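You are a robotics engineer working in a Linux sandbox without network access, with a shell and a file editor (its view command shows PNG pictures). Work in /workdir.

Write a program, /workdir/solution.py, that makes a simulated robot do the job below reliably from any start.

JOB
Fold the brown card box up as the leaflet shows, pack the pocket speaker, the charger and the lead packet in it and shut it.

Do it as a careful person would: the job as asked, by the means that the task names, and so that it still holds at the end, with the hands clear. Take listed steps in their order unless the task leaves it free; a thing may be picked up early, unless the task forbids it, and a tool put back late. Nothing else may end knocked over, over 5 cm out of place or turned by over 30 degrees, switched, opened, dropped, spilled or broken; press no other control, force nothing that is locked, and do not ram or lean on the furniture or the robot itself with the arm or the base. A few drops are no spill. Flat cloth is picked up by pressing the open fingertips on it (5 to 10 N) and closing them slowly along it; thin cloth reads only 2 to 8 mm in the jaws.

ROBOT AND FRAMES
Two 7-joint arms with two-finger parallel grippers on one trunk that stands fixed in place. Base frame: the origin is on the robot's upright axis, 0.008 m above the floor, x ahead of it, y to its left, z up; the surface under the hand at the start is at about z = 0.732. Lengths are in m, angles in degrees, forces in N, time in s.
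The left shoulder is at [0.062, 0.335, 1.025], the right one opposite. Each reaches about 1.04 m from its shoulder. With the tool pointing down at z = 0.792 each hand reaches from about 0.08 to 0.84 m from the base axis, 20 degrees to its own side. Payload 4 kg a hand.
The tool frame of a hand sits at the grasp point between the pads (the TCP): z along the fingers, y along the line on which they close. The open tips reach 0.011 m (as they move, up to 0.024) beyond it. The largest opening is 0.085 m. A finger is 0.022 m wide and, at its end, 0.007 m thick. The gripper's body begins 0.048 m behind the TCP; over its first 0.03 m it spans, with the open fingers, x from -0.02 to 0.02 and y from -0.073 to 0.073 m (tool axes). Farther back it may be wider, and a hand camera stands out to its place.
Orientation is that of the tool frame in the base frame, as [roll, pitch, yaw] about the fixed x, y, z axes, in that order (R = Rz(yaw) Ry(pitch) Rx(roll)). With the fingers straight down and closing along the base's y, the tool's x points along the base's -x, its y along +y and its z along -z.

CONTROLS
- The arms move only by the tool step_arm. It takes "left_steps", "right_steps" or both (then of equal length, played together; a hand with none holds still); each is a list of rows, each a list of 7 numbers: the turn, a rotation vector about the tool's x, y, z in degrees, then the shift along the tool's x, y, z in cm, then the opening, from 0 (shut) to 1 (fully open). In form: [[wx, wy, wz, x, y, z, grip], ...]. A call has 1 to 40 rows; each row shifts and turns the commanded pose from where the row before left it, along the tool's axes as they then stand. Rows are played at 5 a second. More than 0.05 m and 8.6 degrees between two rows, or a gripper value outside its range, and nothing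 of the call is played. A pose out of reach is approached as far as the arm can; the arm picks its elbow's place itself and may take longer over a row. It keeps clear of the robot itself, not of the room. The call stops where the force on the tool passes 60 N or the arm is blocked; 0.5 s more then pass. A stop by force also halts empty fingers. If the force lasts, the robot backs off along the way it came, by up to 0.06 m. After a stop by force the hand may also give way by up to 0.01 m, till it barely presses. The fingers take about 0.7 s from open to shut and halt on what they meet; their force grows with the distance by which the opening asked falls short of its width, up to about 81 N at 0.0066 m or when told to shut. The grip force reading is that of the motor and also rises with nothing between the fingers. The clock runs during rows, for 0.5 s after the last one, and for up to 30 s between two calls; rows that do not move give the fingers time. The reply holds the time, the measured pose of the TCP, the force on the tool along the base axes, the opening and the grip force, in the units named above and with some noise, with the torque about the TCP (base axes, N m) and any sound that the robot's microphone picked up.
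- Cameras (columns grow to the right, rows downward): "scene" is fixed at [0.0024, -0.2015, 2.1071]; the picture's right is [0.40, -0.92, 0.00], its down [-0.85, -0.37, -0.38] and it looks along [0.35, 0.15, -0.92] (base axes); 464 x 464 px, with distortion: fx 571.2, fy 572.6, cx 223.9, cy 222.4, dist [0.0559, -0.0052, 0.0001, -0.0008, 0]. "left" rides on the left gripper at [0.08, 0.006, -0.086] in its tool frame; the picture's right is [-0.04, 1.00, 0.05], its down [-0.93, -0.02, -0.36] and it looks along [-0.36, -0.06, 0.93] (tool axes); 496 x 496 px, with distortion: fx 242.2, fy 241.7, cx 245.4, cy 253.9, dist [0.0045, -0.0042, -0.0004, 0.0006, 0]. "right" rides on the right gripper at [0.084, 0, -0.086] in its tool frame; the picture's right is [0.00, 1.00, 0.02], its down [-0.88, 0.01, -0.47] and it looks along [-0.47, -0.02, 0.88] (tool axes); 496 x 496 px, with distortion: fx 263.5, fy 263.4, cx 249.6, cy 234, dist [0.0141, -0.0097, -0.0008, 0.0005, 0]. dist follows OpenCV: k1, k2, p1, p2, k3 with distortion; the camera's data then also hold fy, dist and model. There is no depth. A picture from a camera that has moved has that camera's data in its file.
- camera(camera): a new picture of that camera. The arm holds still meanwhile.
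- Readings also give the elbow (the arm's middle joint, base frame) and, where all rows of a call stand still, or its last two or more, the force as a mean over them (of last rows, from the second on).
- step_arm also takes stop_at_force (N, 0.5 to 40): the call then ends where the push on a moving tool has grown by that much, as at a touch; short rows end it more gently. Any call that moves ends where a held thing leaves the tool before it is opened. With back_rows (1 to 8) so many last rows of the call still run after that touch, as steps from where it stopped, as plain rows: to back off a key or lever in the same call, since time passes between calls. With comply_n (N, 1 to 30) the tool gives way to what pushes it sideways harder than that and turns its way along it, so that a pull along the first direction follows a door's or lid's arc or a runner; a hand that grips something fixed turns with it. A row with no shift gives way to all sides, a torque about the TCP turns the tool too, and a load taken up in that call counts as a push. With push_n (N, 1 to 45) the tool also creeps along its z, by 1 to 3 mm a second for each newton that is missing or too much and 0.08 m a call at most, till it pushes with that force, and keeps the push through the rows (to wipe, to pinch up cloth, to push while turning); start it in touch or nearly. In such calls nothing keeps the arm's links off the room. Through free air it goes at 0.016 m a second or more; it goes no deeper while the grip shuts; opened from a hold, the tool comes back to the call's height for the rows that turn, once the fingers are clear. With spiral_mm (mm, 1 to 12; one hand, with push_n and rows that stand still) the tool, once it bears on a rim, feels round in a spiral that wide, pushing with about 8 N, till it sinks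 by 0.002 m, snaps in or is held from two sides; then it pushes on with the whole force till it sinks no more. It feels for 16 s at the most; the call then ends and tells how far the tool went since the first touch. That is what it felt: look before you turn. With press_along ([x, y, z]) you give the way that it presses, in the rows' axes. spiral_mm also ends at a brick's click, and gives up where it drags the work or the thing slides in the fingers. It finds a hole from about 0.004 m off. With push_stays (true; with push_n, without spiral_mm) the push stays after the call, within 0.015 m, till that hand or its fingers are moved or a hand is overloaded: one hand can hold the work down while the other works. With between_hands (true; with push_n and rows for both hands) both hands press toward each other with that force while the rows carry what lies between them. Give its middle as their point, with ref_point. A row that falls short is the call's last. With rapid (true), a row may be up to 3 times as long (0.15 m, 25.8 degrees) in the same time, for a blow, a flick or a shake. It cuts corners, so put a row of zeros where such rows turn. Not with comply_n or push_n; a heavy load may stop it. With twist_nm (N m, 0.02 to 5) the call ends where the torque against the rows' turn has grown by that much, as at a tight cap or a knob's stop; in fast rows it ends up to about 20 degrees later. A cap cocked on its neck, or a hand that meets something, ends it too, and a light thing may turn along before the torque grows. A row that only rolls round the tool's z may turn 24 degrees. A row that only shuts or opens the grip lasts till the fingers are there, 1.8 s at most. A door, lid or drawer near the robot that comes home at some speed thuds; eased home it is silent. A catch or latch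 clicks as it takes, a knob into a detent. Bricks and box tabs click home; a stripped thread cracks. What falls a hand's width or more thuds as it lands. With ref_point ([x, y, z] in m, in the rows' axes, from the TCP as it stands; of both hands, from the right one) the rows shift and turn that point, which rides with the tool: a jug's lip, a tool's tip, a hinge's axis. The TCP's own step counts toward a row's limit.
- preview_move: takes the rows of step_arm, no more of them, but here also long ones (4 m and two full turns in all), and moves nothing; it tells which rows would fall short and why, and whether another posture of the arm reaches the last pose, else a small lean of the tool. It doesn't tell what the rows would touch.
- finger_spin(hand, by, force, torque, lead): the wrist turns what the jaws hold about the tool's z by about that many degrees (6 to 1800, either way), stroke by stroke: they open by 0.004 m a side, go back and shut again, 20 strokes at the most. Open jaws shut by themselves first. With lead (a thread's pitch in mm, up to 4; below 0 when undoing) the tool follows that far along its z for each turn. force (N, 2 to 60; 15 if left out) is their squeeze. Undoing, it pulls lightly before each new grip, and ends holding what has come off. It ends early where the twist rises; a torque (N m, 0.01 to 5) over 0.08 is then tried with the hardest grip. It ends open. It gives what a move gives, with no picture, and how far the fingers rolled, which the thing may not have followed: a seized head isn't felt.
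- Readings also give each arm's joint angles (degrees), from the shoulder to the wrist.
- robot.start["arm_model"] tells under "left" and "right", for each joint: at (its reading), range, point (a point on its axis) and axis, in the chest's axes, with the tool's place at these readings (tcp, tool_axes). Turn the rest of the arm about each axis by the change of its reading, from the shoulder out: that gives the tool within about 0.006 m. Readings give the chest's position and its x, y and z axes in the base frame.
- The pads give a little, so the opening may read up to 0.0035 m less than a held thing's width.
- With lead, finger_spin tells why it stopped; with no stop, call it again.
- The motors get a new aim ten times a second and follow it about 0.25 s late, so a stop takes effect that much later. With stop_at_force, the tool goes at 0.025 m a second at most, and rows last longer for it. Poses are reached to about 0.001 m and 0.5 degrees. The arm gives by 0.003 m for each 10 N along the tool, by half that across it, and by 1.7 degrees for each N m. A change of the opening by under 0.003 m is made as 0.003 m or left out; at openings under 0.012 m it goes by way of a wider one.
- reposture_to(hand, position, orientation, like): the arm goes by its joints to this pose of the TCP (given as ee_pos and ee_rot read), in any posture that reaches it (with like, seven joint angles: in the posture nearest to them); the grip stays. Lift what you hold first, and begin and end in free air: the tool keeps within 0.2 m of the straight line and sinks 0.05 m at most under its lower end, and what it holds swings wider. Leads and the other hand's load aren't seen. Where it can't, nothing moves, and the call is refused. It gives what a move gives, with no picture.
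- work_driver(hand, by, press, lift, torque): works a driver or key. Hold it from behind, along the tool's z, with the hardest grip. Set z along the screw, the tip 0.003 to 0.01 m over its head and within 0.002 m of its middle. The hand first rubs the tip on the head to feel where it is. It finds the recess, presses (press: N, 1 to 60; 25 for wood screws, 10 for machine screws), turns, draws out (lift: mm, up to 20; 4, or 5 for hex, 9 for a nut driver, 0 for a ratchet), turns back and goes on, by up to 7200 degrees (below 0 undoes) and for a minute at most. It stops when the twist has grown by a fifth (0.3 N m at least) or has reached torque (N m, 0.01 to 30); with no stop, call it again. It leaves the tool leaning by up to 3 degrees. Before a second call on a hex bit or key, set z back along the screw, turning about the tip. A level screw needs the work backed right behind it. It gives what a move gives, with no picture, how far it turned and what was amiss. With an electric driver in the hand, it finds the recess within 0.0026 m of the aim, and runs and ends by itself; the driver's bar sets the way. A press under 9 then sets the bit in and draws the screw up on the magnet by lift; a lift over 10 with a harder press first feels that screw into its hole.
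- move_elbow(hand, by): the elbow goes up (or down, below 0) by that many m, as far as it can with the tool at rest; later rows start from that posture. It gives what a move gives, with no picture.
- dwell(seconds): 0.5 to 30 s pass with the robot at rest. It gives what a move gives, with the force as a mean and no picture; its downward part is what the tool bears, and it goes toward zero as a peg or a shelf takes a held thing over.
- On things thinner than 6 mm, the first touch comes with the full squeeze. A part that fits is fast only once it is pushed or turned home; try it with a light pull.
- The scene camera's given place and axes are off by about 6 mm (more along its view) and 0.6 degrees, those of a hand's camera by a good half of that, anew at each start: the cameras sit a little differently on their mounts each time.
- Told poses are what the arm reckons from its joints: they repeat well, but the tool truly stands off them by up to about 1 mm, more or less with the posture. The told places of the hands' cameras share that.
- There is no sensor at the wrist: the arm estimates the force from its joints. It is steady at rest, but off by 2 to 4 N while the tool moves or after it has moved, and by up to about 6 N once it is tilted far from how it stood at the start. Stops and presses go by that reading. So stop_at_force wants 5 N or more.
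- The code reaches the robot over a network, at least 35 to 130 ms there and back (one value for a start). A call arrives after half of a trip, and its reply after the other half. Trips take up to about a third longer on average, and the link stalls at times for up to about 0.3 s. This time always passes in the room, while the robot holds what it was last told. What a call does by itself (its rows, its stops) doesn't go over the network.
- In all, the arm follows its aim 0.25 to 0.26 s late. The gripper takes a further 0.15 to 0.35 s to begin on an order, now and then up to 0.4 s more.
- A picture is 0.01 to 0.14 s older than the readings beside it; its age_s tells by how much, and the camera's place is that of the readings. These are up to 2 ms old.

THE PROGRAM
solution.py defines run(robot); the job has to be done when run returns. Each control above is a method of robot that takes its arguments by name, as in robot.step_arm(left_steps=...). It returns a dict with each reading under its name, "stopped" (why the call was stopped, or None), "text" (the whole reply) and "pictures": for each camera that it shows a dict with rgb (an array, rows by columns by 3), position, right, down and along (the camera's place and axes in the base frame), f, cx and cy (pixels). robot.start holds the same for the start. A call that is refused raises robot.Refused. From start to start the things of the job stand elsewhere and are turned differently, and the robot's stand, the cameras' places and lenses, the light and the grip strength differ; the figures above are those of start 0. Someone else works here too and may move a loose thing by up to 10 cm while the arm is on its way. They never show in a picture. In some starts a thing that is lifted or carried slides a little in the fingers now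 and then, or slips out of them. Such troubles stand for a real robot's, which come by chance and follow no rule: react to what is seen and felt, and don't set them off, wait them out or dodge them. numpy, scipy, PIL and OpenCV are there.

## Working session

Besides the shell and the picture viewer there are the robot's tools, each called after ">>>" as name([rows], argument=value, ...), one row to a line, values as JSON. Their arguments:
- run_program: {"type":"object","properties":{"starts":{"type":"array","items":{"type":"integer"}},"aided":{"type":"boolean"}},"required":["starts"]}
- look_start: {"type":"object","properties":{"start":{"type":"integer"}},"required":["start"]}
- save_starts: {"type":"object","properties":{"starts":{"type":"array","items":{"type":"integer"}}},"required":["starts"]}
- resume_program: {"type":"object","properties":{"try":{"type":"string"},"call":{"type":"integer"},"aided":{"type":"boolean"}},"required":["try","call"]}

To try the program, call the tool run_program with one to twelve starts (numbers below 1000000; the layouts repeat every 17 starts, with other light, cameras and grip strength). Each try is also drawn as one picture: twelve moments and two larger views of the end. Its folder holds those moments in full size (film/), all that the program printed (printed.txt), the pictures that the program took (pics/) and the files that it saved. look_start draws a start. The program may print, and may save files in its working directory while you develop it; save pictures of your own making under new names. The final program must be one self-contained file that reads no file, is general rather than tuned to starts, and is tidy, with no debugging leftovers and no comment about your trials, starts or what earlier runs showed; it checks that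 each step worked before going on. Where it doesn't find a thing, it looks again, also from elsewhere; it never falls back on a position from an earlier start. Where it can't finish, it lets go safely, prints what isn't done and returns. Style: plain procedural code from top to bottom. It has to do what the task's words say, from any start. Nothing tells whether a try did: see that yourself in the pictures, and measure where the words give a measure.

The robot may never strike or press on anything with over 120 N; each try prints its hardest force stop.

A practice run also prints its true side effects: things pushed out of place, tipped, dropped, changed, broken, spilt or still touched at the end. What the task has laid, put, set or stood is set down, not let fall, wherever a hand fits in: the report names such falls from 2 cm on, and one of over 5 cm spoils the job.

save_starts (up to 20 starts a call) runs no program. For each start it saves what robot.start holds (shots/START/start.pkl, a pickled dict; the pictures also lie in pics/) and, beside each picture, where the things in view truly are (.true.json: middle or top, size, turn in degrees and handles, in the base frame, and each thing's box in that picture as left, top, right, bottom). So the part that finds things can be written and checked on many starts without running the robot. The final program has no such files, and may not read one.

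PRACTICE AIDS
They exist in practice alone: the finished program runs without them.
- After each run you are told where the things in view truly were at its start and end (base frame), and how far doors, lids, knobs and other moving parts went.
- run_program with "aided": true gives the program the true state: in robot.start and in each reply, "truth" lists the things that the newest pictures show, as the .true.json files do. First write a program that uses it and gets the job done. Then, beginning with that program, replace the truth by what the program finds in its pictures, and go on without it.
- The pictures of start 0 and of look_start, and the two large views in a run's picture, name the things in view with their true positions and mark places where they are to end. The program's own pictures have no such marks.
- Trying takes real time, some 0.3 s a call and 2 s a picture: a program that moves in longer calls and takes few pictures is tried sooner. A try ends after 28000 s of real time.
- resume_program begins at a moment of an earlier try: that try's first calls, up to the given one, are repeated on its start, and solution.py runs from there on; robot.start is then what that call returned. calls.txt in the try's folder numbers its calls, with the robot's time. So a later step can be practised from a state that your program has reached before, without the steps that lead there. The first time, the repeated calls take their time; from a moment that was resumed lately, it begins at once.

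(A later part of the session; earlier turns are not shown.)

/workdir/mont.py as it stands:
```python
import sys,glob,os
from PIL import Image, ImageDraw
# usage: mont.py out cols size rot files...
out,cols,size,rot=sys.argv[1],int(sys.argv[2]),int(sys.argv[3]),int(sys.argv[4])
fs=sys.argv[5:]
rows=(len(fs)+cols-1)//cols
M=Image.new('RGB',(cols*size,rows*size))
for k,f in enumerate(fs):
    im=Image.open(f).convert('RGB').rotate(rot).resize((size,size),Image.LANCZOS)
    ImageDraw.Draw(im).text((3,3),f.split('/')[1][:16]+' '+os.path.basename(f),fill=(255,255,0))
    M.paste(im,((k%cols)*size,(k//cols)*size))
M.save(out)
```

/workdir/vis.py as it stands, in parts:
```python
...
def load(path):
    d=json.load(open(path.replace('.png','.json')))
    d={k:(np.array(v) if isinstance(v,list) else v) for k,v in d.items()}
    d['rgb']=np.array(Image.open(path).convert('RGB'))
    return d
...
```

View /workdir/tmp/a.png

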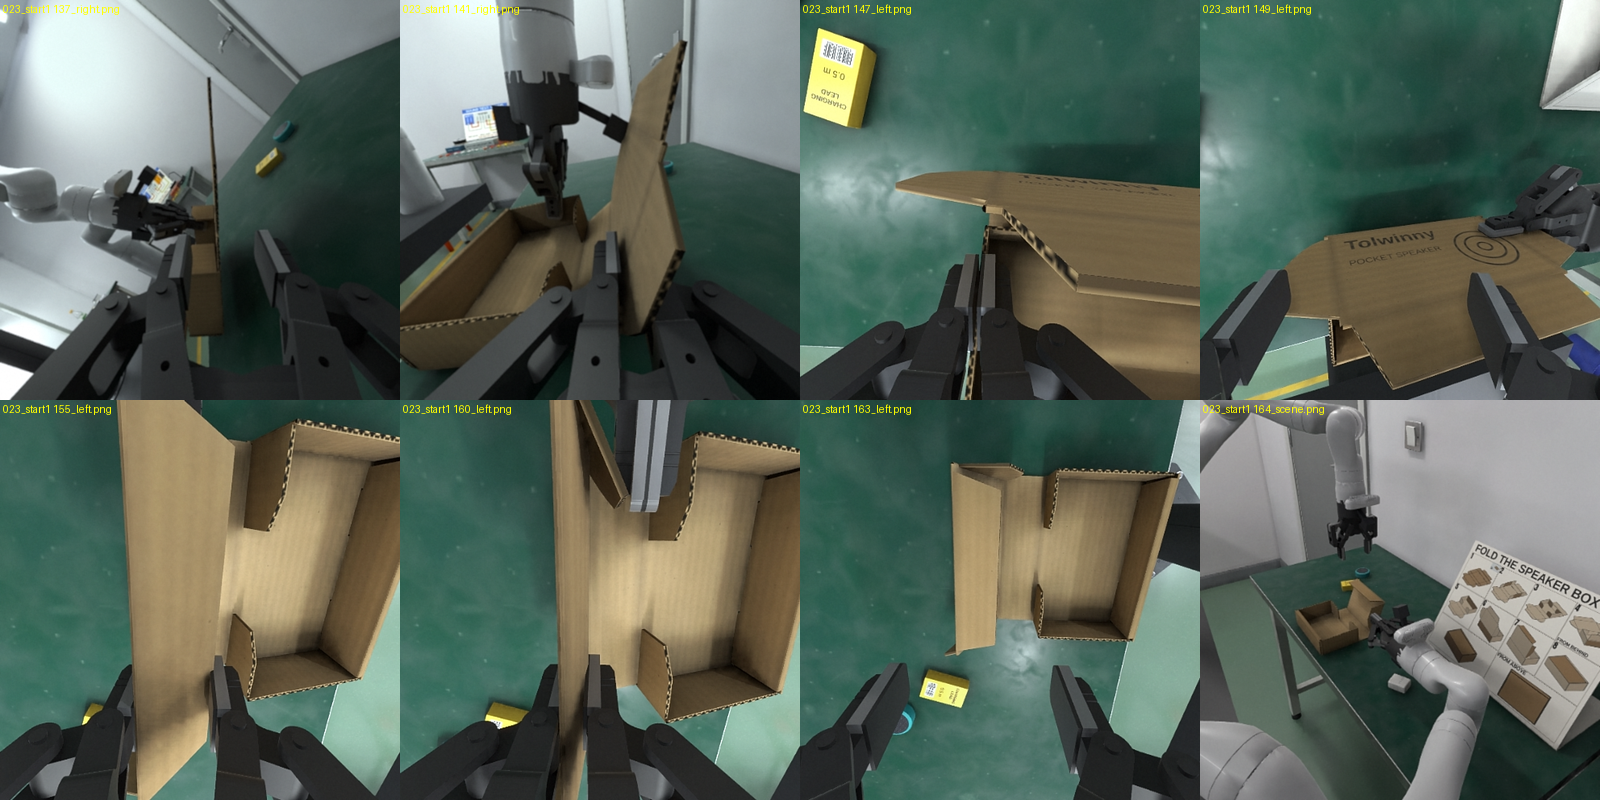

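```bash
cd /workdir; cat dev/lib2.py; echo -----------; cat dev/ch.py
```

```text
import numpy as np, time
from scipy.spatial.transform import Rotation as Rot
np.set_printoptions(suppress=True,linewidth=200)
S={}; CMD={}; BOX={}; TR={}
HAND={-1:'left',1:'right'}
def Rz(a): return Rot.from_euler('z',a,degrees=True).as_matrix()
def Ry(a): return Rot.from_euler('y',a,degrees=True).as_matrix()
def Rx(a): return Rot.from_euler('x',a,degrees=True).as_matrix()
def sin(a): return np.sin(np.radians(a))
def cos(a): return np.cos(np.radians(a))
def vec(*a): return np.array(a,float)
DOWN=np.diag([1.,-1,-1])
def note(r):
    for k,v in r.items():
        if k!='pictures': S[k]=v
    if r.get('truth'):
        TR.clear()
        for t in r['truth']: TR[t['name'].replace('brown card box ','')]=t
    extra=[l for l in r['text'].split('\n') if not l.startswith(('clock','left_','right_','chest','left joints','right joints','taken')) and 'as much as was asked' not in l]
    if extra: print('   >>',extra)
    return r
def pose(h):
    return np.array(S[h+'_ee_pos'])*1000, Rot.from_euler('xyz',S[h+'_ee_rot'],degrees=True).as_matrix()
def sync(h):
    p,R=pose(h); CMD[h]=(p,R,CMD[h][2] if h in CMD else min(85,S[h+'_grip_width']*1000))
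def init(robot):
    S['robot']=robot; note(robot.start); sync('left'); sync('right')
def tiplen(w):
    return 10.6-44+np.sqrt(57.5**2-(w/2-5.7)**2)
def setbox(c,yaw,z):
    BOX['o']=vec(c[0],c[1],z); BOX['R']=Rz(yaw); BOX['yaw']=yaw
def truebox(z=None):
    if 'brown card box' not in TR: cam('scene')
    b=TR['brown card box']; c=np.array(b['centre'])*1000
    setbox(c,b['yaw'],BOX['o'][2] if z is None else z)
def W(p): return BOX['o']+BOX['R']@np.array(p,float)
def B(p): return BOX['R'].T@(np.array(p)-BOX['o'])
def ori(cam,lean=0,toward=None):
    if toward is None: toward=cam
    return Rz(toward)@Ry(lean)@Rz(cam-toward)@DOWN
def wp(p,Rb,w=0,off=(0,0,0),step=40):
    R=BOX['R']@Rb
    return (W(p)-R@(np.array(off)+[0,0,tiplen(w)]),R,w,step)
def tipat(h,off=(0,0,0)):
    p,R=pose(h); return B(p+R@(np.array(off)+[0,0,tiplen(S[h+'_grip_width']*1000)]))
def nrows(a,b):
    rv=Rot.from_matrix(a[1].T@b[1]).as_rotvec()
    return int(max(1,np.ceil(np.linalg.norm(b[0]-a[0])/b[3]-1e-6),np.ceil(np.degrees(np.linalg.norm(rv))/8.4)))
def move(paths,**kw):
    import re
    cur={h:CMD[h] for h in paths}; trail={h:[] for h in paths}
    for i in range(max(len(p) for p in paths.values())):
        nxt={h:p[min(i,len(p)-1)] for h,p in paths.items()}
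        n=max(nrows(cur[h],nxt[h]) for h in paths)
        for h in paths:
            (p0,R0,g0),(p1,R1,g1)=cur[h][:3],nxt[h][:3]
            rv=Rot.from_matrix(R0.T@R1).as_rotvec()
            trail[h]+=[(p0+(p1-p0)*k/n,R0@Rot.from_rotvec(rv*k/n).as_matrix(),g0+(g1-g0)*k/n,48) for k in range(1,n+1)]
        cur=nxt
    rows={h:[[float(x) for x in (*Rot.from_matrix(a[1].T@b[1]).as_rotvec(degrees=True),*(a[1].T@(b[0]-a[0])/10),min(1,max(0,b[2]/85)))] for a,b in zip([CMD[h]]+t,t[:40])] for h,t in trail.items()}
    r=note(S['robot'].step_arm(**{h+'_steps':rows[h] for h in rows},**kw))
    S['calls']=S.get('calls',0)+1
    done=len(rows[h])
    if r['stopped']:
        m=re.search(r'in row (\d+)',r['text']); done=int(m.group(1)) if m else done
    for h in rows: CMD[h]=trail[h][done-1][:3]
    if r['stopped'] or 'out of reach' in r['text']:
        for k in HAND.values(): sync(k)
        if 'left the tool' in r['text']: done=min(done,len(trail[h])-1)
        elif 'stop_at_force' in kw: return r
        else: raise Stop()
    if done<len(trail[h]): return move({h:t[done:] for h,t in trail.items()},**kw)
    return r
class Stop(Exception): pass
def trim(*hs):
    for h in hs or HAND.values():
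        p,R=pose(h); pc,Rc,w=CMD[h]
        CMD[h]=(pc+0.4*(p-pc),Rc@Rot.from_rotvec(0.4*Rot.from_matrix(Rc.T@R).as_rotvec()).as_matrix(),w)
def up(h,d,w=None):
    p,R,w0=CMD[h]; return (p+[0,0,d],R,w0 if w is None else w,30)
SH={'right side':'RS','left side':'LS','right front ear':'RFE','left front ear':'LFE','right back ear':'RBE','left back ear':'LBE','front wall':'FW','wall top':'WT','inner wall':'IW','back wall':'BW','lid':'LID','right lid wing':'RW','left lid wing':'LW','lid flap':'FL'}
def st(tag='',hs=('left','right')):
    s=f"{S.get('calls',0):3d} {S['clock']:6.1f} {tag:10s}"
    f=lambda v:' '.join(f'{x:.1f}' for x in v)
    for h in hs:
        p,R=pose(h)
        s+=f" {h[0].upper()}[{f(tipat(h))}] e[{f(BOX['R'].T@(CMD[h][0]-p))}] F[{f(BOX['R'].T@np.array(S[h+'_force']))}] w{S[h+'_grip_width']*1000:.1f}/{S[h+'_grasp_force']:.0f}"
    s+=' | '+' '.join(f"{v}{TR[k]['now']:.0f}" for k,v in SH.items() if k in TR and abs(TR[k]['now'])>0.5)
    b=TR.get('brown card box')
    if b: s+=f" box[{f(B(np.array(b['centre'])*1000))}] {b['yaw']} t{b['tilt']}"
    print(s)
def cam(c):
    S['calls']=S.get('calls',0)+1
    return note(S['robot'].camera(camera=c))['pictures'][c]
def dwell(s):
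    S['calls']=S.get('calls',0)+1
    note(S['robot'].dwell(seconds=s))
def unwind():
    paths={}
    for s,h in HAND.items():
        sign=np.sign(S[h+'_joint angles'][6])*s
        p=CMD[h][0]; q=vec(430,-s*200+BOX['o'][1],BOX['o'][2]+300)
        paths[h]=[((p+q)/2,Rz(90*sign)@DOWN,85,40),(q,DOWN,85,40)]
    move(paths); trim()
def run(robot):
    init(robot)
    try: main()
    except Stop: st('STOP')
    print(' '*3000)
-----------
def out(s): return 90-90*s
def carry(c1,yaw1):
    c0=BOX['o'].copy(); y0=BOX['yaw']
    def both(z,step=40): return {HAND[s]:[wp((s*115,113.5,z),ori(out(s)),0,step=step)] for s in HAND}
    move(both(100)); move(both(12)); trim(); move(both(0.7,4)); st('notch')
    n=int(max(np.linalg.norm(c1-c0[:2])/10,abs(yaw1-y0)/3))+1
    P={'left':[],'right':[]}
    for t in np.arange(1,n+1)/n:
        setbox(c0[:2]+(c1-c0[:2])*t,y0+(yaw1-y0)*t,c0[2])
        for h,p in both(0.7).items(): P[h]+=p
    move(P); st('carried'); move(both(60)); trim()
def hold(s,x,y,lean=25,toward=None,camaz=None,depth=10):
    h=HAND[s]; R=ori(out(s) if camaz is None else camaz,lean,toward)
    z=3+11*abs(R[2,0])+4.7*abs(R[2,1])
    return [wp((x,y,75),R),wp((x,y,z+6),R),wp((x,y,z-depth),R,step=5)]
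def side(s):
    h=HAND[s]; o=HAND[-s]; O=(-11,0,0); R=ori(out(s))
    move({o:hold(-s,0,0),h:[wp((s*140,0,75),R,0,O),wp((s*140,0,8),R,0,O),wp((s*137,0,0),R,0,O,step=5)]}); st('down')
    cam(h)
    def arc(a,r,d=0,step=4):
        return wp((s*(86.5+r*cos(a)+d*sin(a)),0,1.5+r*sin(a)-d*cos(a)),ori(out(s),np.clip((a-60)/2,0,25)),0,O,step=step)
    def lift(a,N=9,T=2.5):
        f=vec(-N*cos(a)-T*sin(a),-N*sin(a)+T*cos(a))/[1.15,2.6]
        return wp((s*(86.5+45*cos(a)+1.5*sin(a)+f[0]),0,1.5+45*sin(a)-1.5*cos(a)+f[1]),R,0,O,step=4)
    move({h:[lift(0,9,0)]}); st('in',[h])
    move({h:[lift(a,9,min(2.5,a/4)) for a in range(4,41,4)]}); st('lift',[h])
    dwell(1)
    move({h:[lift(40,0,0),wp((s*136,0,26),R,0,O,step=8)]}); st('rel',[h])
    move({h:[wp((s*136,0,2),R,0,O,step=12),arc(3,40),arc(10,35)]+[arc(a,35,1.5,8) for a in (20,30,40,50,60,70,80,90,100,110,120,128,134,137)]}); st('over',[h])
    dwell(7); st('held',[h])
    move({h:[arc(a,37,1.5,12) for a in (120,100,80,60)]+[wp((s*115,0,75),R,0,O)]}); st('done',[h])
def ear(s,e,amax=158):
    h=HAND[s]; R=ori(out(s),0)
    r=38 if e<0 else 34
    def at(a,z=16,gap=0,step=9):
        d=vec(-s*sin(a),e*cos(a)); n=vec(s*cos(a),e*sin(a))
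        sup=max(11*abs(n[0])+5*abs(n[1]),8*abs(n[0])+12*abs(n[1]))
        c=vec(s*(86.5+(5 if a<20 else 0)),e*53.2)+r*d+(1.5+sup+gap)*n
        return wp((*c,z),R,step=step)
    move({h:[at(0,75,8,40),at(0,16,8,25)]}); st('beside',[h])
    for A in (range(0,91,15),list(range(100,amax,15))+[amax]):
        move({h:[at(a,step=14) for a in A]}); st('ear',[h])
    dwell(6); st('held',[h])
    cam(h)
    move({h:[at(amax-15),at(amax-30,30,step=14),at(amax-45,45,step=14),at(amax-55,75,step=20)]}); st('done',[h])
def grab_side():
    R=ori(90,15,90)
    move({'left':[wp((-92,12,110),R,36),wp((-92,12,20),R,36,step=20)]}); trim('left')
    move({'left':[wp((-86.5,12,20),R,12,step=2),wp((-86.5,12,20),R,0)]}); dwell(0.5); st('side grip',['left'])
def front_up():
    h='right'
    def outer(y,z,lean=5,w=85,step=40): return wp((0,y,z),ori(0,lean,-90),w,(0,w/2,0),step)
    def mid(y,z,w=0,step=40): return wp((0,y,z),ori(0),w,(0,0,0),step)
    move({h:[outer(-163,120),outer(-163,10)]}); trim(h)
    move({h:[outer(-158,0,step=5),outer(-145,0,step=5)]+[outer(y,z,step=6) for y,z in ((-142,15),(-137,29),(-129,42),(-120,50),(-110,54))]}); st('lift')
    move({h:[outer(-106,42,3,85,8),outer(-108,24,0,85,8)]}); st('slide',[h])
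    move({h:[mid(-101,24,24,5),mid(-101,24,1)]}); dwell(0.5); st('grip',[h])
    move({h:[mid(-55-45.3*cos(a),24+45.3*sin(a),1,8) for a in (10,20,30,45,60,75,90,94)]}); st('arc',[h])
    dwell(4); cam(h); st('held')
    move({h:[mid(-55,69,1),mid(-75,69,48,4),mid(-85,110,48)]}); st('let go',[h])
def roll_over():
    h='right'
    def roll(y,z,lean,xo,yaw,step=8):
        R=ori(90+yaw,lean,yaw)
        return wp((xo-85*R[0,1],y,z),R,85,(0,-42.5,0),step)
    def inner(x,y,z,yaw,lean,w=85,step=8): return wp((x,y,z),ori(90+yaw,lean,yaw),w,(0,-w/2,0),step)
    move({h:[roll(-130,150,25,108,15,40),roll(-130,62,25,108,15,25)]}); trim(h); st('behind',[h])
    move({h:[roll(*p) for p in ((-85,66,27,108,15),(-55,70,29,108,15),(-55,70,29,85,15),(-35,68,28,85,8),(-15,58,20,85,0),(-10,47,13,85,0))]}); st('roll',[h])
    move({h:[inner(*p) for p in ((22,-10,30,-10,9),(28,-12,20,-35,6),(28,-17,14,-60,4),(28,-25,12,-90,2))]}); st('swing',[h])
    move({h:[inner(28,y,12,-90,0,w,3) for y,w in ((-27,36),(-33,24),(-40,17),(-45,12),(-49,6))]}); dwell(1); st('pinch',[h])
    move({h:[inner(28,-33,12,-90,0,40,5),inner(28,-33,110,-90,0,40,30)]}); st('away')
def flat(h,c,az,L,amax,secs=7):
    O=(-11,0,0); R=ori(az); u=vec(cos(az),sin(az),0); c=vec(*c,0); Z=vec(0,0,1)
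    P=lambda r,z,R=R,step=40: wp(c+r*u+z*Z,R,0,O,step)
    move({h:[P(L+8,90),P(L+8,8)]}); trim(h)
    def arc(a,r,d=0,step=4): return P(r*cos(a)+d*sin(a),1.5+r*sin(a)-d*cos(a),ori(az,max(0,min((a-60)/2,25,172-a))),step)
    def lift(a,N=9,T=2.5):
        f=vec(-N*cos(a)-T*sin(a),-N*sin(a)+T*cos(a))/[1.15,2.6]
        return P(L*cos(a)+1.5*sin(a)+f[0],1.5+L*sin(a)-1.5*cos(a)+f[1],step=4)
    move({h:[P(L+5,0,step=5),lift(0,11,0)]}); st('in',[h]); cam(h)
    move({h:[lift(a,11,min(4,a/3)) for a in range(5,51,5)]}); st('lift',[h])
    dwell(1)
    move({h:[lift(50,0,0),P(L+4,26,step=8)]}); st('rel',[h])
    move({h:[P(L+4,2,step=12),arc(3,L-5),arc(10,L-8)]+[arc(a,L-8,1.5,8) for a in [*range(20,amax,12),amax]]}); st('over',[h])
    dwell(secs); st('held',[h]); cam(h)
    move({h:[arc(a,L-6,1.5,12) for a in (150,120,100,80,60)]+[P(L-5,90)]}); st('done',[h])
TIP=np.array([(a*x,b*y,z) for x,y,z in ((11,4.5,0),(11,7,-3),(8,13,-7)) for a in (1,-1) for b in (1,-1)])
def touch(c,n,R,gap=0,step=10):
    V=TIP@R.T; d=-V@n; w=np.exp((d-d.max())/2); v=w@V/w.sum()
    return wp(c-(v-(v@n)*n)+n*(d.max()+1.5+gap),R,step=step)
def sweep(c,d0,d1,r,a,R,gap=0,step=10):
    d0=vec(*d0); d1=vec(*d1)
    return touch(vec(*c)+r*(d0*cos(a)+d1*sin(a)),d0*sin(a)-d1*cos(a),R,gap,step)
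def shifted(q,d,w=None,step=40): return (q[0]+BOX['R']@vec(*d),q[1],q[2] if w is None else w,step)
def back_up():
    def tray(t,p): return vec(0,-58,t/4)+Rx(t)@(vec(*p)-vec(0,-58,0))
    def left(t): return wp(tray(t,(-86.5,12,20)),Rx(t)@ori(90,15,90),0,step=15)
    def right(t,b,x=58,w=0,step=15): return wp(tray(t,vec(x,56.5,1.5)+Rx(b)@vec(0,84,0)),Rx(t+b)@ori(90,90,0),w,step=step)
    move({'right':[wp((170,30,170),ori(90,30,0),40),right(40,0,150,40,40)]}); trim('right'); st('ready')
    move({'left':[left(t) for t in range(0,41,8)]}); st('tilted'); cam('right')
    move({'right':[right(40,0,58,40),right(40,0,58,0)]}); dwell(0.5); st('lid grip')
    move({'left':[left(40*(1-u)) for u in np.linspace(0,1,13)],'right':[right(40*(1-u),90*u) for u in np.linspace(0,1,13)]}); st('back up'); cam('right')
    move({'left':[shifted(left(0),(0,0,0),30),shifted(left(0),(0,-5,35),30),wp((-150,0,90),ori(90),30)]}); st('let go')
def wings_flap():
    h='left'; R=ori(90,12,-90)
    wl=lambda a,gap=0,step=10: sweep((-81.9,56.5,112),(-1,0,0),(0,-1,0),29,a,R,gap,step)
    move({h:[wp((-150,95,112),R),wl(0,10,25)]}); trim(h); st('behind',[h])
    move({h:[wl(a) for a in [*range(0,160,15),165]]}); st('wing'); dwell(6); cam(h); st('held')
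    def lead(y,z,yaw,lean,w=85,step=8): return wp((-25,y,z),ori(90+yaw,lean,180+yaw),w,(0,w/2,0),step)
    move({h:[wl(140,3),wl(110,5),wl(80,8),wp((-140,30,200),R,40),lead(85,215,0,20,step=40),lead(85,176,0,20,step=20)]}); trim(h); st('behind'); cam(h)
    move({h:[lead(*p) for p in ((66,177,0,20),(50,175,0,20),(38,165,0,20),(20,149,0,18))]}); st('flap')
    move({h:[lead(*p) for p in ((20,135,-15,12),(24,126,-45,8),(36,121,-90,0))]}); st('swing')
    move({h:[lead(y,121,-90,0,w,3) for y,w in ((38,30),(45,16),(52,4))]}); dwell(1); st('pinch'); cam(h)
    h='right'; R=Rx(90)@ori(90,90,0)
    wr=lambda a,gap=0,step=10: sweep((81.9,56.5,110),(1,0,0),(0,-1,0),29,a,R,gap,step)
    move({h:[wp((58,56.5,85.5),R,30),wp((135,56.5,95),R,30),wp((135,85,110),R,0),wr(0,10,20)]}); trim(h); st('behind')
    move({h:[wr(a) for a in [*range(0,160,15),165]]}); st('wing'); dwell(6); cam('left'); st('held')
    move({h:[wr(140,3),wr(110,5),wr(80,8),wp((170,20,130),R)]}); st('done')
    move({'left':[wp((-25,75,121),ori(0),70,step=4),wp((-25,80,200),ori(0),70)]}); st('free'); cam('left'); cam('scene')
```

```bash
cd /workdir; echo ------; cat dev/col.py; cat last.sh; cat vis.py; cat geo.py; ls; ls tries 2>/dev/null | tail
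```

```text
------
import numpy as np
from scipy.spatial import cKDTree
import cv2
class Path:
    def __init__(s,P): s.P=np.array(P,np.float32)
    def contains_points(s,g): return np.array([cv2.pointPolygonTest(s.P,(float(x),float(y)),False)>=0 for x,y in g],bool)
exec(open('/workdir/dev/lib2.py').read())
def mir(P): return [(-x,y) for x,y in P][::-1]
def rc(x0,x1,y0,y1): return [(x0,y0),(x1,y0),(x1,y1),(x0,y1)]
FE=[(88.5,-53.2),(88.5,-111),(111,-111),(130,-101),(130,-53.2)]
BE=[(88.5,53.2),(130,53.2),(130,94),(111,104),(88.5,104)]
WG=[(81.9,108),(90,110.5),(100,119),(110,133),(118,149),(118,183),(81.9,197)]
PAN={'B':(None,None,0,rc(-86.5,86.5,-56.5,56.5)),
'RS':('B',(1,0),86.5,rc(86.5,131.7,-53.2,53.2)),'LS':('B',(-1,0),86.5,rc(-131.7,-86.5,-53.2,53.2)),
'RFE':('RS',(0,-1),53.2,FE),'LFE':('LS',(0,-1),53.2,mir(FE)),'RBE':('RS',(0,1),53.2,BE),'LBE':('LS',(0,1),53.2,mir(BE)),
'FW':('B',(0,-1),56.6,rc(-86.5,86.5,-101.9,-56.6)),'WT':('FW',(0,-1),101.9,rc(-83,83,-108.5,-101.9)),'IW':('WT',(0,-1),108.5,rc(-83,83,-153,-108.5)),
'BW':('B',(0,1),56.5,rc(-85,85,56.5,101.6)),'LID':('BW',(0,1),101.6,rc(-81.9,81.9,101.6,204.7)),
'RW':('LID',(1,0),81.9,WG),'LW':('LID',(-1,0),81.9,mir(WG)),'FL':('LID',(0,1),204.7,[(-76,204.7),(76,204.7),(65,240.7),(-65,240.7)])}
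def frames(A):
    F={}
    for k,(par,d,at,P) in PAN.items():
        if par is None: F[k]=(np.eye(3),np.zeros(3)); continue
        d=vec(*d,0); R=Rot.from_rotvec(np.cross(d,[0,0,1])*np.radians(A.get(k,0))).as_matrix(); c=d*at+[0,0,1.5]
        R0,t0=F[par]; F[k]=(R0@R,R0@(c-R@c)+t0)
    return F
PP={}
for k,(par,d,at,P) in PAN.items():
    P=np.array(P); g=np.mgrid[P[:,0].min():P[:,0].max():3,P[:,1].min():P[:,1].max():3].reshape(2,-1).T
    g=g[Path(P).contains_points(g)]
    e=np.concatenate([np.linspace(a,b,int(np.linalg.norm(b-a)/2)+2) for a,b in zip(P,np.roll(P,-1,0))])
    g=np.concatenate([g,e]); PP[k]=np.c_[g,np.full(len(g),1.5)]
def boxpts(A):
    return {k:PP[k]@R.T+t for k,(R,t) in frames(A).items()}
def prism(poly,x0,x1,s=3.):
    P=np.array(poly,float); e=np.concatenate([np.linspace(a,b,int(np.linalg.norm(b-a)/s)+2) for a,b in zip(P,np.roll(P,-1,0))])
    g=np.mgrid[P[:,0].min():P[:,0].max():s,P[:,1].min():P[:,1].max():s].reshape(2,-1).T; g=g[Path(P).contains_points(g)]
    return np.concatenate([np.c_[np.full(len(e),x),e] for x in np.linspace(x0,x1,int((x1-x0)/s)+2)]+[np.c_[np.full(len(g),x),g] for x in (x0,x1)])
import functools
@functools.lru_cache(None)
def handpts(w):
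    t=tiplen(w); a=w/2; k=62+11*(w/85)**0.7; H={}
    for s,n in ((1,'+'),(-1,'-')):
        m=lambda P:[(s*y,z) for y,z in P]
        H['pad'+n]=prism(m([(a,t),(a+4.5,t),(a+7,t-3),(a+7,t-37.5),(a,t-37.5)]),-11,11,2)
        H['back'+n]=prism(m([(a+7,t-2),(a+13,t-7),(a+13,t-47),(a+3,t-47)]),-8,8,2)
        H['link'+n]=prism(m([(a+13,t-32),(a+31,t-47),(k,-63),(k-10,-80),(a+19,t-55),(a+2,t-45)]),-13.5,13.5)
        H['spring'+n]=prism(m([(a+1,t-44),(a+13,t-44),(19,-77),(7,-77)]),-19.5,19.5)
    H['palm']=prism([(-14,-48),(14,-48),(42,-75),(42,-100),(-42,-100),(-42,-75)],-20,20,4)
    th=np.arange(0,360,7); H['cyl']=np.array([(r*cos(x),r*sin(x),z) for z in np.arange(-330,-79,5) for x in th for r in [44 if z<-135 else 37.5]])
    H['block']=prism(rc(-25,25,-120,-83),-53,-28,4); H['cam']=prism(rc(-25,25,-112,-78),40,100,4); H['vis']=prism(rc(-46,46,-170,-130),35,78,4)
    return H
def place(q):
    p,R,w=q[:3]; return {k:(v@R.T+p-BOX['o'])@BOX['R'] for k,v in handpts(round(w)).items()}
def gaps(A,Bb,lim=12,skip=(),less=0):
    names=np.concatenate([[k]*len(v) for k,v in Bb.items()]); T=cKDTree(np.concatenate(list(Bb.values()))); o=[]
    for k,v in A.items():
        if k in skip: continue
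        d,i=T.query(v,distance_upper_bound=lim+less+1)
        ok=np.isfinite(d)
        for n in set(names[i[ok]]): 
            x=d[ok][names[i[ok]]==n].min()-less
            if x<lim: o.append((round(x),k+'/'+n))
    return ' '.join(f'{n}:{d}' for d,n in sorted(o)[:5])
def low(H): return min((round(v[:,2].min()),k) for k,v in H.items() if k[:3] not in('pad','bac'))
setbox((0,0),0,0)
P=$(ls -d /workdir/runs/* | tail -1); echo $P; grep -v '^ *$' $P/printed.txt | cut -c1-${1:-260}; date
cd /workdir; P=$(ls -d runs/* | tail -1); F=$(ls $P/pics/*.png | grep -v /000_ | tail -${2:-8}); [ -n "$F" ] && python3 mont.py tmp/a.png 4 400 0 $F
import numpy as np, json, cv2
from PIL import Image
def load(path):
    d=json.load(open(path.replace('.png','.json')))
    d={k:(np.array(v) if isinstance(v,list) else v) for k,v in d.items()}
    d['rgb']=np.array(Image.open(path).convert('RGB'))
    return d
def project(pic,P):
    d=np.asarray(P,float)-pic['position']
    z=d@pic['along']; x=d@pic['right']/z; y=d@pic['down']/z
    k1,k2,p1,p2,k3=pic['dist']; r2=x*x+y*y
    s=1+k1*r2+k2*r2**2+k3*r2**3
    xd=x*s+2*p1*x*y+p2*(r2+2*x*x); yd=y*s+p1*(r2+2*y*y)+2*p2*x*y
    return np.stack([pic['f']*xd+pic['cx'],pic['fy']*yd+pic['cy']],-1)
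def rect(pic,c,yaw,z,xr,yr,res):
    xs=np.arange(xr[0],xr[1],res); ys=np.arange(yr[1],yr[0],-res)
    X,Y=np.meshgrid(xs,ys)
    P=np.stack([c[0]+X*np.cos(yaw)-Y*np.sin(yaw),c[1]+X*np.sin(yaw)+Y*np.cos(yaw),np.full_like(X,z)],-1)
    uv=project(pic,P).astype(np.float32)
    return cv2.remap(pic['rgb'],uv[...,0],uv[...,1],cv2.INTER_CUBIC)
import json,pickle
import numpy as np
from collections import defaultdict
def truth(i):
    T={}
    for c in ['scene','right','left']:
        for t in json.load(open(f'shots/{i}/pics/000_{c}.true.json'))['things']:
            T[t['name']]=t
    return T
def boxpose(T):
    b=T['brown card box']; c=np.array(b['centre']); yaw=np.radians(b['yaw'])
    # refine yaw by centreline parts
    num=0;den=0
    R=np.array([[np.cos(yaw),-np.sin(yaw)],[np.sin(yaw),np.cos(yaw)]])
    P=[]
    for n in ['back wall','lid','lid flap','front wall','wall top','inner wall']:
        t=T.get('brown card box '+n)
        if t:
            for k in ('centre','pivot'): P.append(R.T@(np.array(t[k])-c)[:2])
    P.append(np.zeros(2));P=np.array(P)
    a,b0=np.polyfit(P[:,1],P[:,0],1)
    c=c.copy(); c[:2]+=R@np.array([b0,0])
    return c,yaw-np.arctan(a)
if __name__=='__main__':
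    D=defaultdict(list)
    for i in range(17):
        T=truth(i); c,yaw=boxpose(T)
        R=np.array([[np.cos(yaw),-np.sin(yaw),0],[np.sin(yaw),np.cos(yaw),0],[0,0,1]])
        for n,t in T.items():
            if n.startswith('brown card box '):
                for k in ('centre','pivot','top'):
                    if k in t: D[n,k].append(R.T@(np.array(t[k])-c))
                if 'handles' in t: D[n,'h'].append(R.T@(np.array(t['handles'][0])-c))
                if 'axis' in t: D[n,'ax'].append(R.T@np.array(t['axis'])/1000)
        print(i,np.degrees(yaw).round(1),[ (n,t['centre'],t['size'],t.get('yaw')) for n,t in T.items() if not n.startswith('brown') and n not in('charger','lead packet','pocket speaker')])
    for k in sorted(D): print(k,(np.mean(D[k],0)*1000).round(1),(np.std(D[k],0)*1000).round(1),len(D[k]))
dev
geo.py
last.sh
mont.py
pics
runs
shots
solution.py
start0
tmp
vis.py
```

```bash
cd /workdir; bash last.sh 260 8; ls runs; ls runs/023_start1; python3 - <<'E'
import json
T=json.load(open('/workdir/shots/1/pics/000_scene.true.json'))
for t in T['things']: print(t)
print({k:v for k,v in T.items() if k!='things'})
E
```

```text
/workdir/runs/023_start1
  3  202.1 side grip  L[-85.8 12.4 20.4] e[-0.8 -0.4 -0.5] F[-0.4 -1.6 -0.4] w2.9/72 | RS89 LS91 RFE90 LFE90 RBE91 LBE90 FW89 WT81 IW98 box[0.1 1.0 2.3] -87.0 t0
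  4  206.9 ready      L[-85.8 12.5 20.3] e[-0.8 -0.5 -0.4] F[-2.5 -1.6 -0.6] w2.9/71 R[149.9 93.9 138.5] e[0.1 -0.6 0.1] F[0.6 -2.5 5.3] w40.3/0 | LS91 RFE90 LFE90 RBE91 LBE90 FW89 WT81 IW98 box[0.1 1.0 2.3] -87.0 t0
  5  208.8 tilted     L[-86.3 -17.1 70.9] e[-0.2 -0.1 -0.7] F[-2.9 -1.2 0.0] w2.9/72 R[149.7 93.5 138.4] e[0.3 -0.2 0.2] F[0.5 -2.4 4.9] w40.3/0 | LS91 RFE90 LFE90 RBE91 LBE90 FW89 WT81 IW98 box[-0.7 -14.0 49.3] -87.0 t40
  8  212.6 lid grip   L[-86.3 -17.0 70.8] e[-0.3 -0.2 -0.6] F[-1.6 -1.4 1.1] w2.9/72 R[57.2 93.2 138.4] e[0.6 -0.1 0.3] F[0.6 -2.6 5.3] w2.9/72 | LS90 LFE90 RBE91 LBE90 FW89 WT81 IW98 box[-0.7 -13.0 48.3] -87.0 t40
  9  215.8 back up    L[-82.6 5.6 26.9] e[-4.1 8.2 -7.5] F[-4.4 -23.3 18.0] w3.5/72 R[68.6 83.9 79.2] e[-10.8 -25.3 5.2] F[4.9 19.0 6.2] w9.0/78 | LS92 LFE90 RBE91 LBE90 FW89 WT81 IW98 BW32 LID34 RW-2 box[2.3 -13.1 9.3] -94.0 t5
 11  217.6 let go     L[-126.4 -2.2 91.2] e[-22.6 2.3 -1.0] F[31.2 -5.2 -4.6] w32.0/15 R[39.2 51.4 88.5] e[18.7 5.8 -2.5] F[-30.3 -1.0 6.5] w3.8/73 | RS89 LS88 LFE90 RBE90 LBE89 WT81 BW12 LID83 RW-6 box[-27.4 -44.6 50.3] -92.0 t5
 12  219.2 behind     L[-102.2 70.8 108.9] e[-5.0 4.8 1.5] F[6.4 -14.0 0.0] w5.8/75 | RS89 LS88 LFE90 RBE90 LBE89 WT81 BW5 LID106 RW-20 box[-33.2 -2.3 78.3] -108.0 t19
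 13  222.3 wing       L[-75.1 32.4 101.5] e[15.1 3.7 5.9] F[-19.3 -15.1 -0.3] w3.5/72 R[72.3 70.2 86.6] e[-14.4 -12.7 -1.0] F[16.6 8.4 6.0] w3.2/72 | RS89 LS92 LFE90 RBE90 LBE89 WT81 BW24 LID94 RW-2 box[7.9 -21.4 74.3] -90.0 t26
 15  228.9 held       L[-75.3 32.8 101.8] e[15.3 3.3 5.6] F[-19.3 -14.4 -0.1] w3.5/72 R[72.2 69.9 86.7] e[-14.3 -12.3 -1.1] F[16.4 8.0 6.0] w3.2/72 | RS89 LS92 RBE90 LBE89 WT81 IW98 BW25 LID94 RW-2 box[6.9 -21.4 75.3] -90.0 t27
 16  232.5 behind     L[-68.2 88.6 161.9] e[1.9 -2.1 -0.2] F[-0.8 -1.2 1.4] w85.1/0 R[57.8 56.7 85.2] e[0.0 -0.3 0.3] F[0.9 -1.6 4.2] w2.9/73 | RS89 RBE91 LBE91 FW89 WT81 IW98 BW1 LID73 LW-1 box[-1.1 -41.0 18.3] -87.0 t16
 18  235.3 flap       L[-67.2 25.5 138.3] e[1.8 -5.3 -2.4] F[-1.5 2.6 5.1] w85.1/1 R[56.8 53.8 83.4] e[1.1 2.2 1.9] F[0.2 -5.5 5.2] w3.2/72 | RS89 LS88 LFE90 RBE91 LBE91 IW98 BW1 LID75 LW-1 FL84 box[1.6 -46.1 18.3] -85.0 t15
 19  238.3 swing      L[-29.9 77.9 120.1] e[4.8 0.6 1.0] F[-7.3 -8.5 0.6] w85.1/0 R[63.1 63.6 86.1] e[-5.2 -6.5 -0.4] F[7.0 3.7 5.0] w3.2/72 | RS89 LS88 RBE91 LBE91 WT81 IW98 BW2 LID71 RW-2 LW-54 FL121 box[0.3 -32.1 18.3] -89.0 t17
 21  243.2 pinch      L[-30.3 55.1 118.7] e[5.0 -0.7 3.1] F[-6.6 -6.9 -0.4] w31.4/64 R[62.5 62.8 88.8] e[-4.7 -5.7 -2.9] F[2.6 1.3 9.2] w3.2/72 | RS89 LS89 RBE91 LBE91 WT81 IW98 BW2 LID68 RW-2 LW-54 FL133 box[-0.7 -33.0 19.3] -89.0 t18
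 23  247.0 behind     L[-26.9 56.8 121.9] e[1.9 -2.7 -1.0] F[0.2 -0.4 -0.9] w8.0/65 R[103.7 81.3 109.4] e[0.3 -0.2 0.4] F[2.5 -2.3 5.2] w0.0/62 | RS89 LS89 RBE90 LBE90 WT81 IW98 LID69 RW-4 LW-54 FL172 box[-4.9 -36.8 29.3] -87.0 t21
 24  250.2 wing       L[-30.2 59.7 121.3] e[5.0 -5.5 -0.4] F[-3.6 -0.3 -0.3] w8.0/64 R[48.7 34.0 110.1] e[-0.6 0.7 -0.1] F[4.2 -4.5 5.2] w0.0/62 | RS89 LS89 RFE90 RBE90 LBE90 WT81 LID70 RW150 LW-54 FL172 box[-8.8 -34.6 29.3] -87.0 t20
 26  256.7 held       L[-30.2 59.4 121.4] e[5.0 -5.2 -0.5] F[-3.5 -0.6 -0.5] w8.0/64 R[48.7 34.4 110.2] e[-0.7 0.3 -0.2] F[4.3 -4.4 5.5] w0.0/62 | RS89 LS89 RFE90 RBE90 LBE90 WT81 LID70 RW150 LW-54 FL172 box[-7.8 -34.6 29.3] -86.0 t20
 27  259.1 done       L[-26.9 56.9 121.3] e[1.9 -2.8 -0.4] F[-3.8 -3.2 1.0] w8.0/64 R[169.8 19.7 130.2] e[0.2 0.3 -0.2] F[1.4 -1.4 4.8] w0.0/62 | RS89 LS89 RBE90 LBE90 WT81 IW98 LID69 RW88 LW-54 FL172 box[-4.9 -36.8 29.3] -87.0 t21
 28  262.1 free       L[-26.9 82.0 200.7] e[1.8 -1.9 -0.5] F[-1.2 -1.0 0.2] w70.7/0 R[169.8 20.0 130.1] e[0.2 0.0 -0.1] F[1.2 -1.6 4.6] w0.0/62 | RS89 LS89 RFE90 RBE90 LBE90 WT81 BW-1 LID68 RW88 LW-54 FL104 box[-2.7 -31.9 2.3] -88.0 t0
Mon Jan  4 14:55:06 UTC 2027
002_start16
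003_start16
004_start16
005_start16
006_start16
007_start16
008_start16
009_start16
010_start16
011_start1
012_start1
013_start1
014_start1
015_start1
016_start1
017_start1
018_start1
019_start1
020_start1
021_start1
022_start1
023_start1
calls.txt
film
film.png
pics
printed.txt
solution.py
{'name': 'brown card box', 'centre': [0.501, -0.023, 0.75], 'size': [0.173, 0.113, 0.003], 'yaw': -72.0, 'tilt': 0, 'foot_top_z': [0.749, 0.752], 'box': [134, 248, 217, 295]}
{'name': 'pocket speaker', 'centre': [0.687, 0.281, 0.759], 'size': [0.051, 0.051, 0.02], 'yaw': -144.0, 'tilt': 0, 'foot_top_z': [0.749, 0.769], 'box': [180, 194, 192, 207]}
{'name': 'brown card box inside', 'top': [0.503, -0.022, 0.752], 'size': [0.146, 0.076], 'yaw': -72.0}
{'name': 'charger', 'centre': [0.509, -0.279, 0.759], 'size': [0.034, 0.045, 0.021], 'yaw': -149.0, 'tilt': 0, 'foot_top_z': [0.749, 0.77], 'box': [219, 317, 244, 340]}
{'name': 'lead packet', 'centre': [0.613, 0.22, 0.759], 'size': [0.036, 0.064, 0.019], 'yaw': 75.0, 'tilt': 0, 'foot_top_z': [0.749, 0.768], 'box': [164, 208, 187, 222]}
{'name': 'brown card box right front ear', 'centre': [0.457, -0.152, 0.75], 'handles': [[0.434, -0.155, 0.75]], 'moves': 'turns', 'axis': [-0.31, 0.95, 0.0], 'pivot': [0.484, -0.144, 0.75], 'now': -0.0, 'shut_open': [90.0, 0.0], 'box': [165, 295, 197, 315]}
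{'name': 'brown card box right side', 'centre': [0.535, -0.127, 0.75], 'moves': 'turns', 'axis': [-0.95, -0.31, 0.0], 'pivot': [0.528, -0.105, 0.75], 'now': 0.0, 'shut_open': [90.0, 0.0], 'box': [184, 273, 230, 303]}
{'name': 'brown card box right back ear', 'centre': [0.609, -0.102, 0.75], 'handles': [[0.626, -0.093, 0.75]], 'moves': 'turns', 'axis': [0.31, -0.95, 0.0], 'pivot': [0.585, -0.111, 0.75], 'now': 0.0, 'shut_open': [90.0, 0.0], 'box': [217, 265, 240, 281]}
{'name': 'brown card box front wall', 'centre': [0.426, -0.047, 0.75], 'moves': 'turns', 'axis': [-0.31, 0.95, 0.0], 'pivot': [0.447, -0.04, 0.75], 'now': -0.0, 'shut_open': [90.0, 0.0], 'box': [119, 266, 183, 306]}
{'name': 'brown card box wall top', 'centre': [0.401, -0.055, 0.75], 'moves': 'turns', 'axis': [-0.31, 0.95, 0.0], 'pivot': [0.404, -0.054, 0.75], 'now': -0.0, 'shut_open': [90.0, 0.0], 'box': [118, 274, 167, 307]}
{'name': 'brown card box inner wall', 'centre': [0.377, -0.063, 0.75], 'handles': [[0.363, -0.068, 0.75]], 'moves': 'turns', 'axis': [-0.31, 0.95, 0.0], 'pivot': [0.398, -0.056, 0.75], 'now': -0.0, 'shut_open': [90.0, 0.0], 'box': [103, 276, 164, 317]}
{'name': 'brown card box back wall', 'centre': [0.576, 0.001, 0.75], 'moves': 'turns', 'axis': [0.31, -0.95, 0.0], 'pivot': [0.555, -0.006, 0.75], 'now': -0.0, 'shut_open': [90.0, 0.0], 'box': [169, 240, 229, 274]}
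{'name': 'brown card box right lid wing', 'centre': [0.679, -0.068, 0.75], 'handles': [[0.693, -0.077, 0.75]], 'moves': 'turns', 'axis': [-0.95, -0.31, 0.0], 'pivot': [0.672, -0.054, 0.75], 'now': 0.0, 'shut_open': [90.0, 0.0], 'box': [230, 248, 260, 265]}
{'name': 'leaflet', 'centre': [0.766, -0.371, 0.882], 'size': [0.42, 0.193, 0.265], 'yaw': -87.0, 'tilt': 0, 'foot_top_z': [0.749, 1.014], 'box': [261, 162, 467, 408]}
{'name': 'brown card box lid', 'centre': [0.647, 0.024, 0.75], 'moves': 'turns', 'axis': [0.31, -0.95, 0.0], 'pivot': [0.598, 0.008, 0.75], 'now': -0.0, 'shut_open': [90.0, 0.0], 'box': [183, 227, 253, 265]}
{'name': 'brown card box left back ear', 'centre': [0.542, 0.105, 0.75], 'handles': [[0.563, 0.102, 0.75]], 'moves': 'turns', 'axis': [0.31, -0.95, 0.0], 'pivot': [0.518, 0.098, 0.75], 'now': 0.0, 'shut_open': [90.0, 0.0], 'box': [158, 235, 181, 248]}
{'time_s': 0.0}
```

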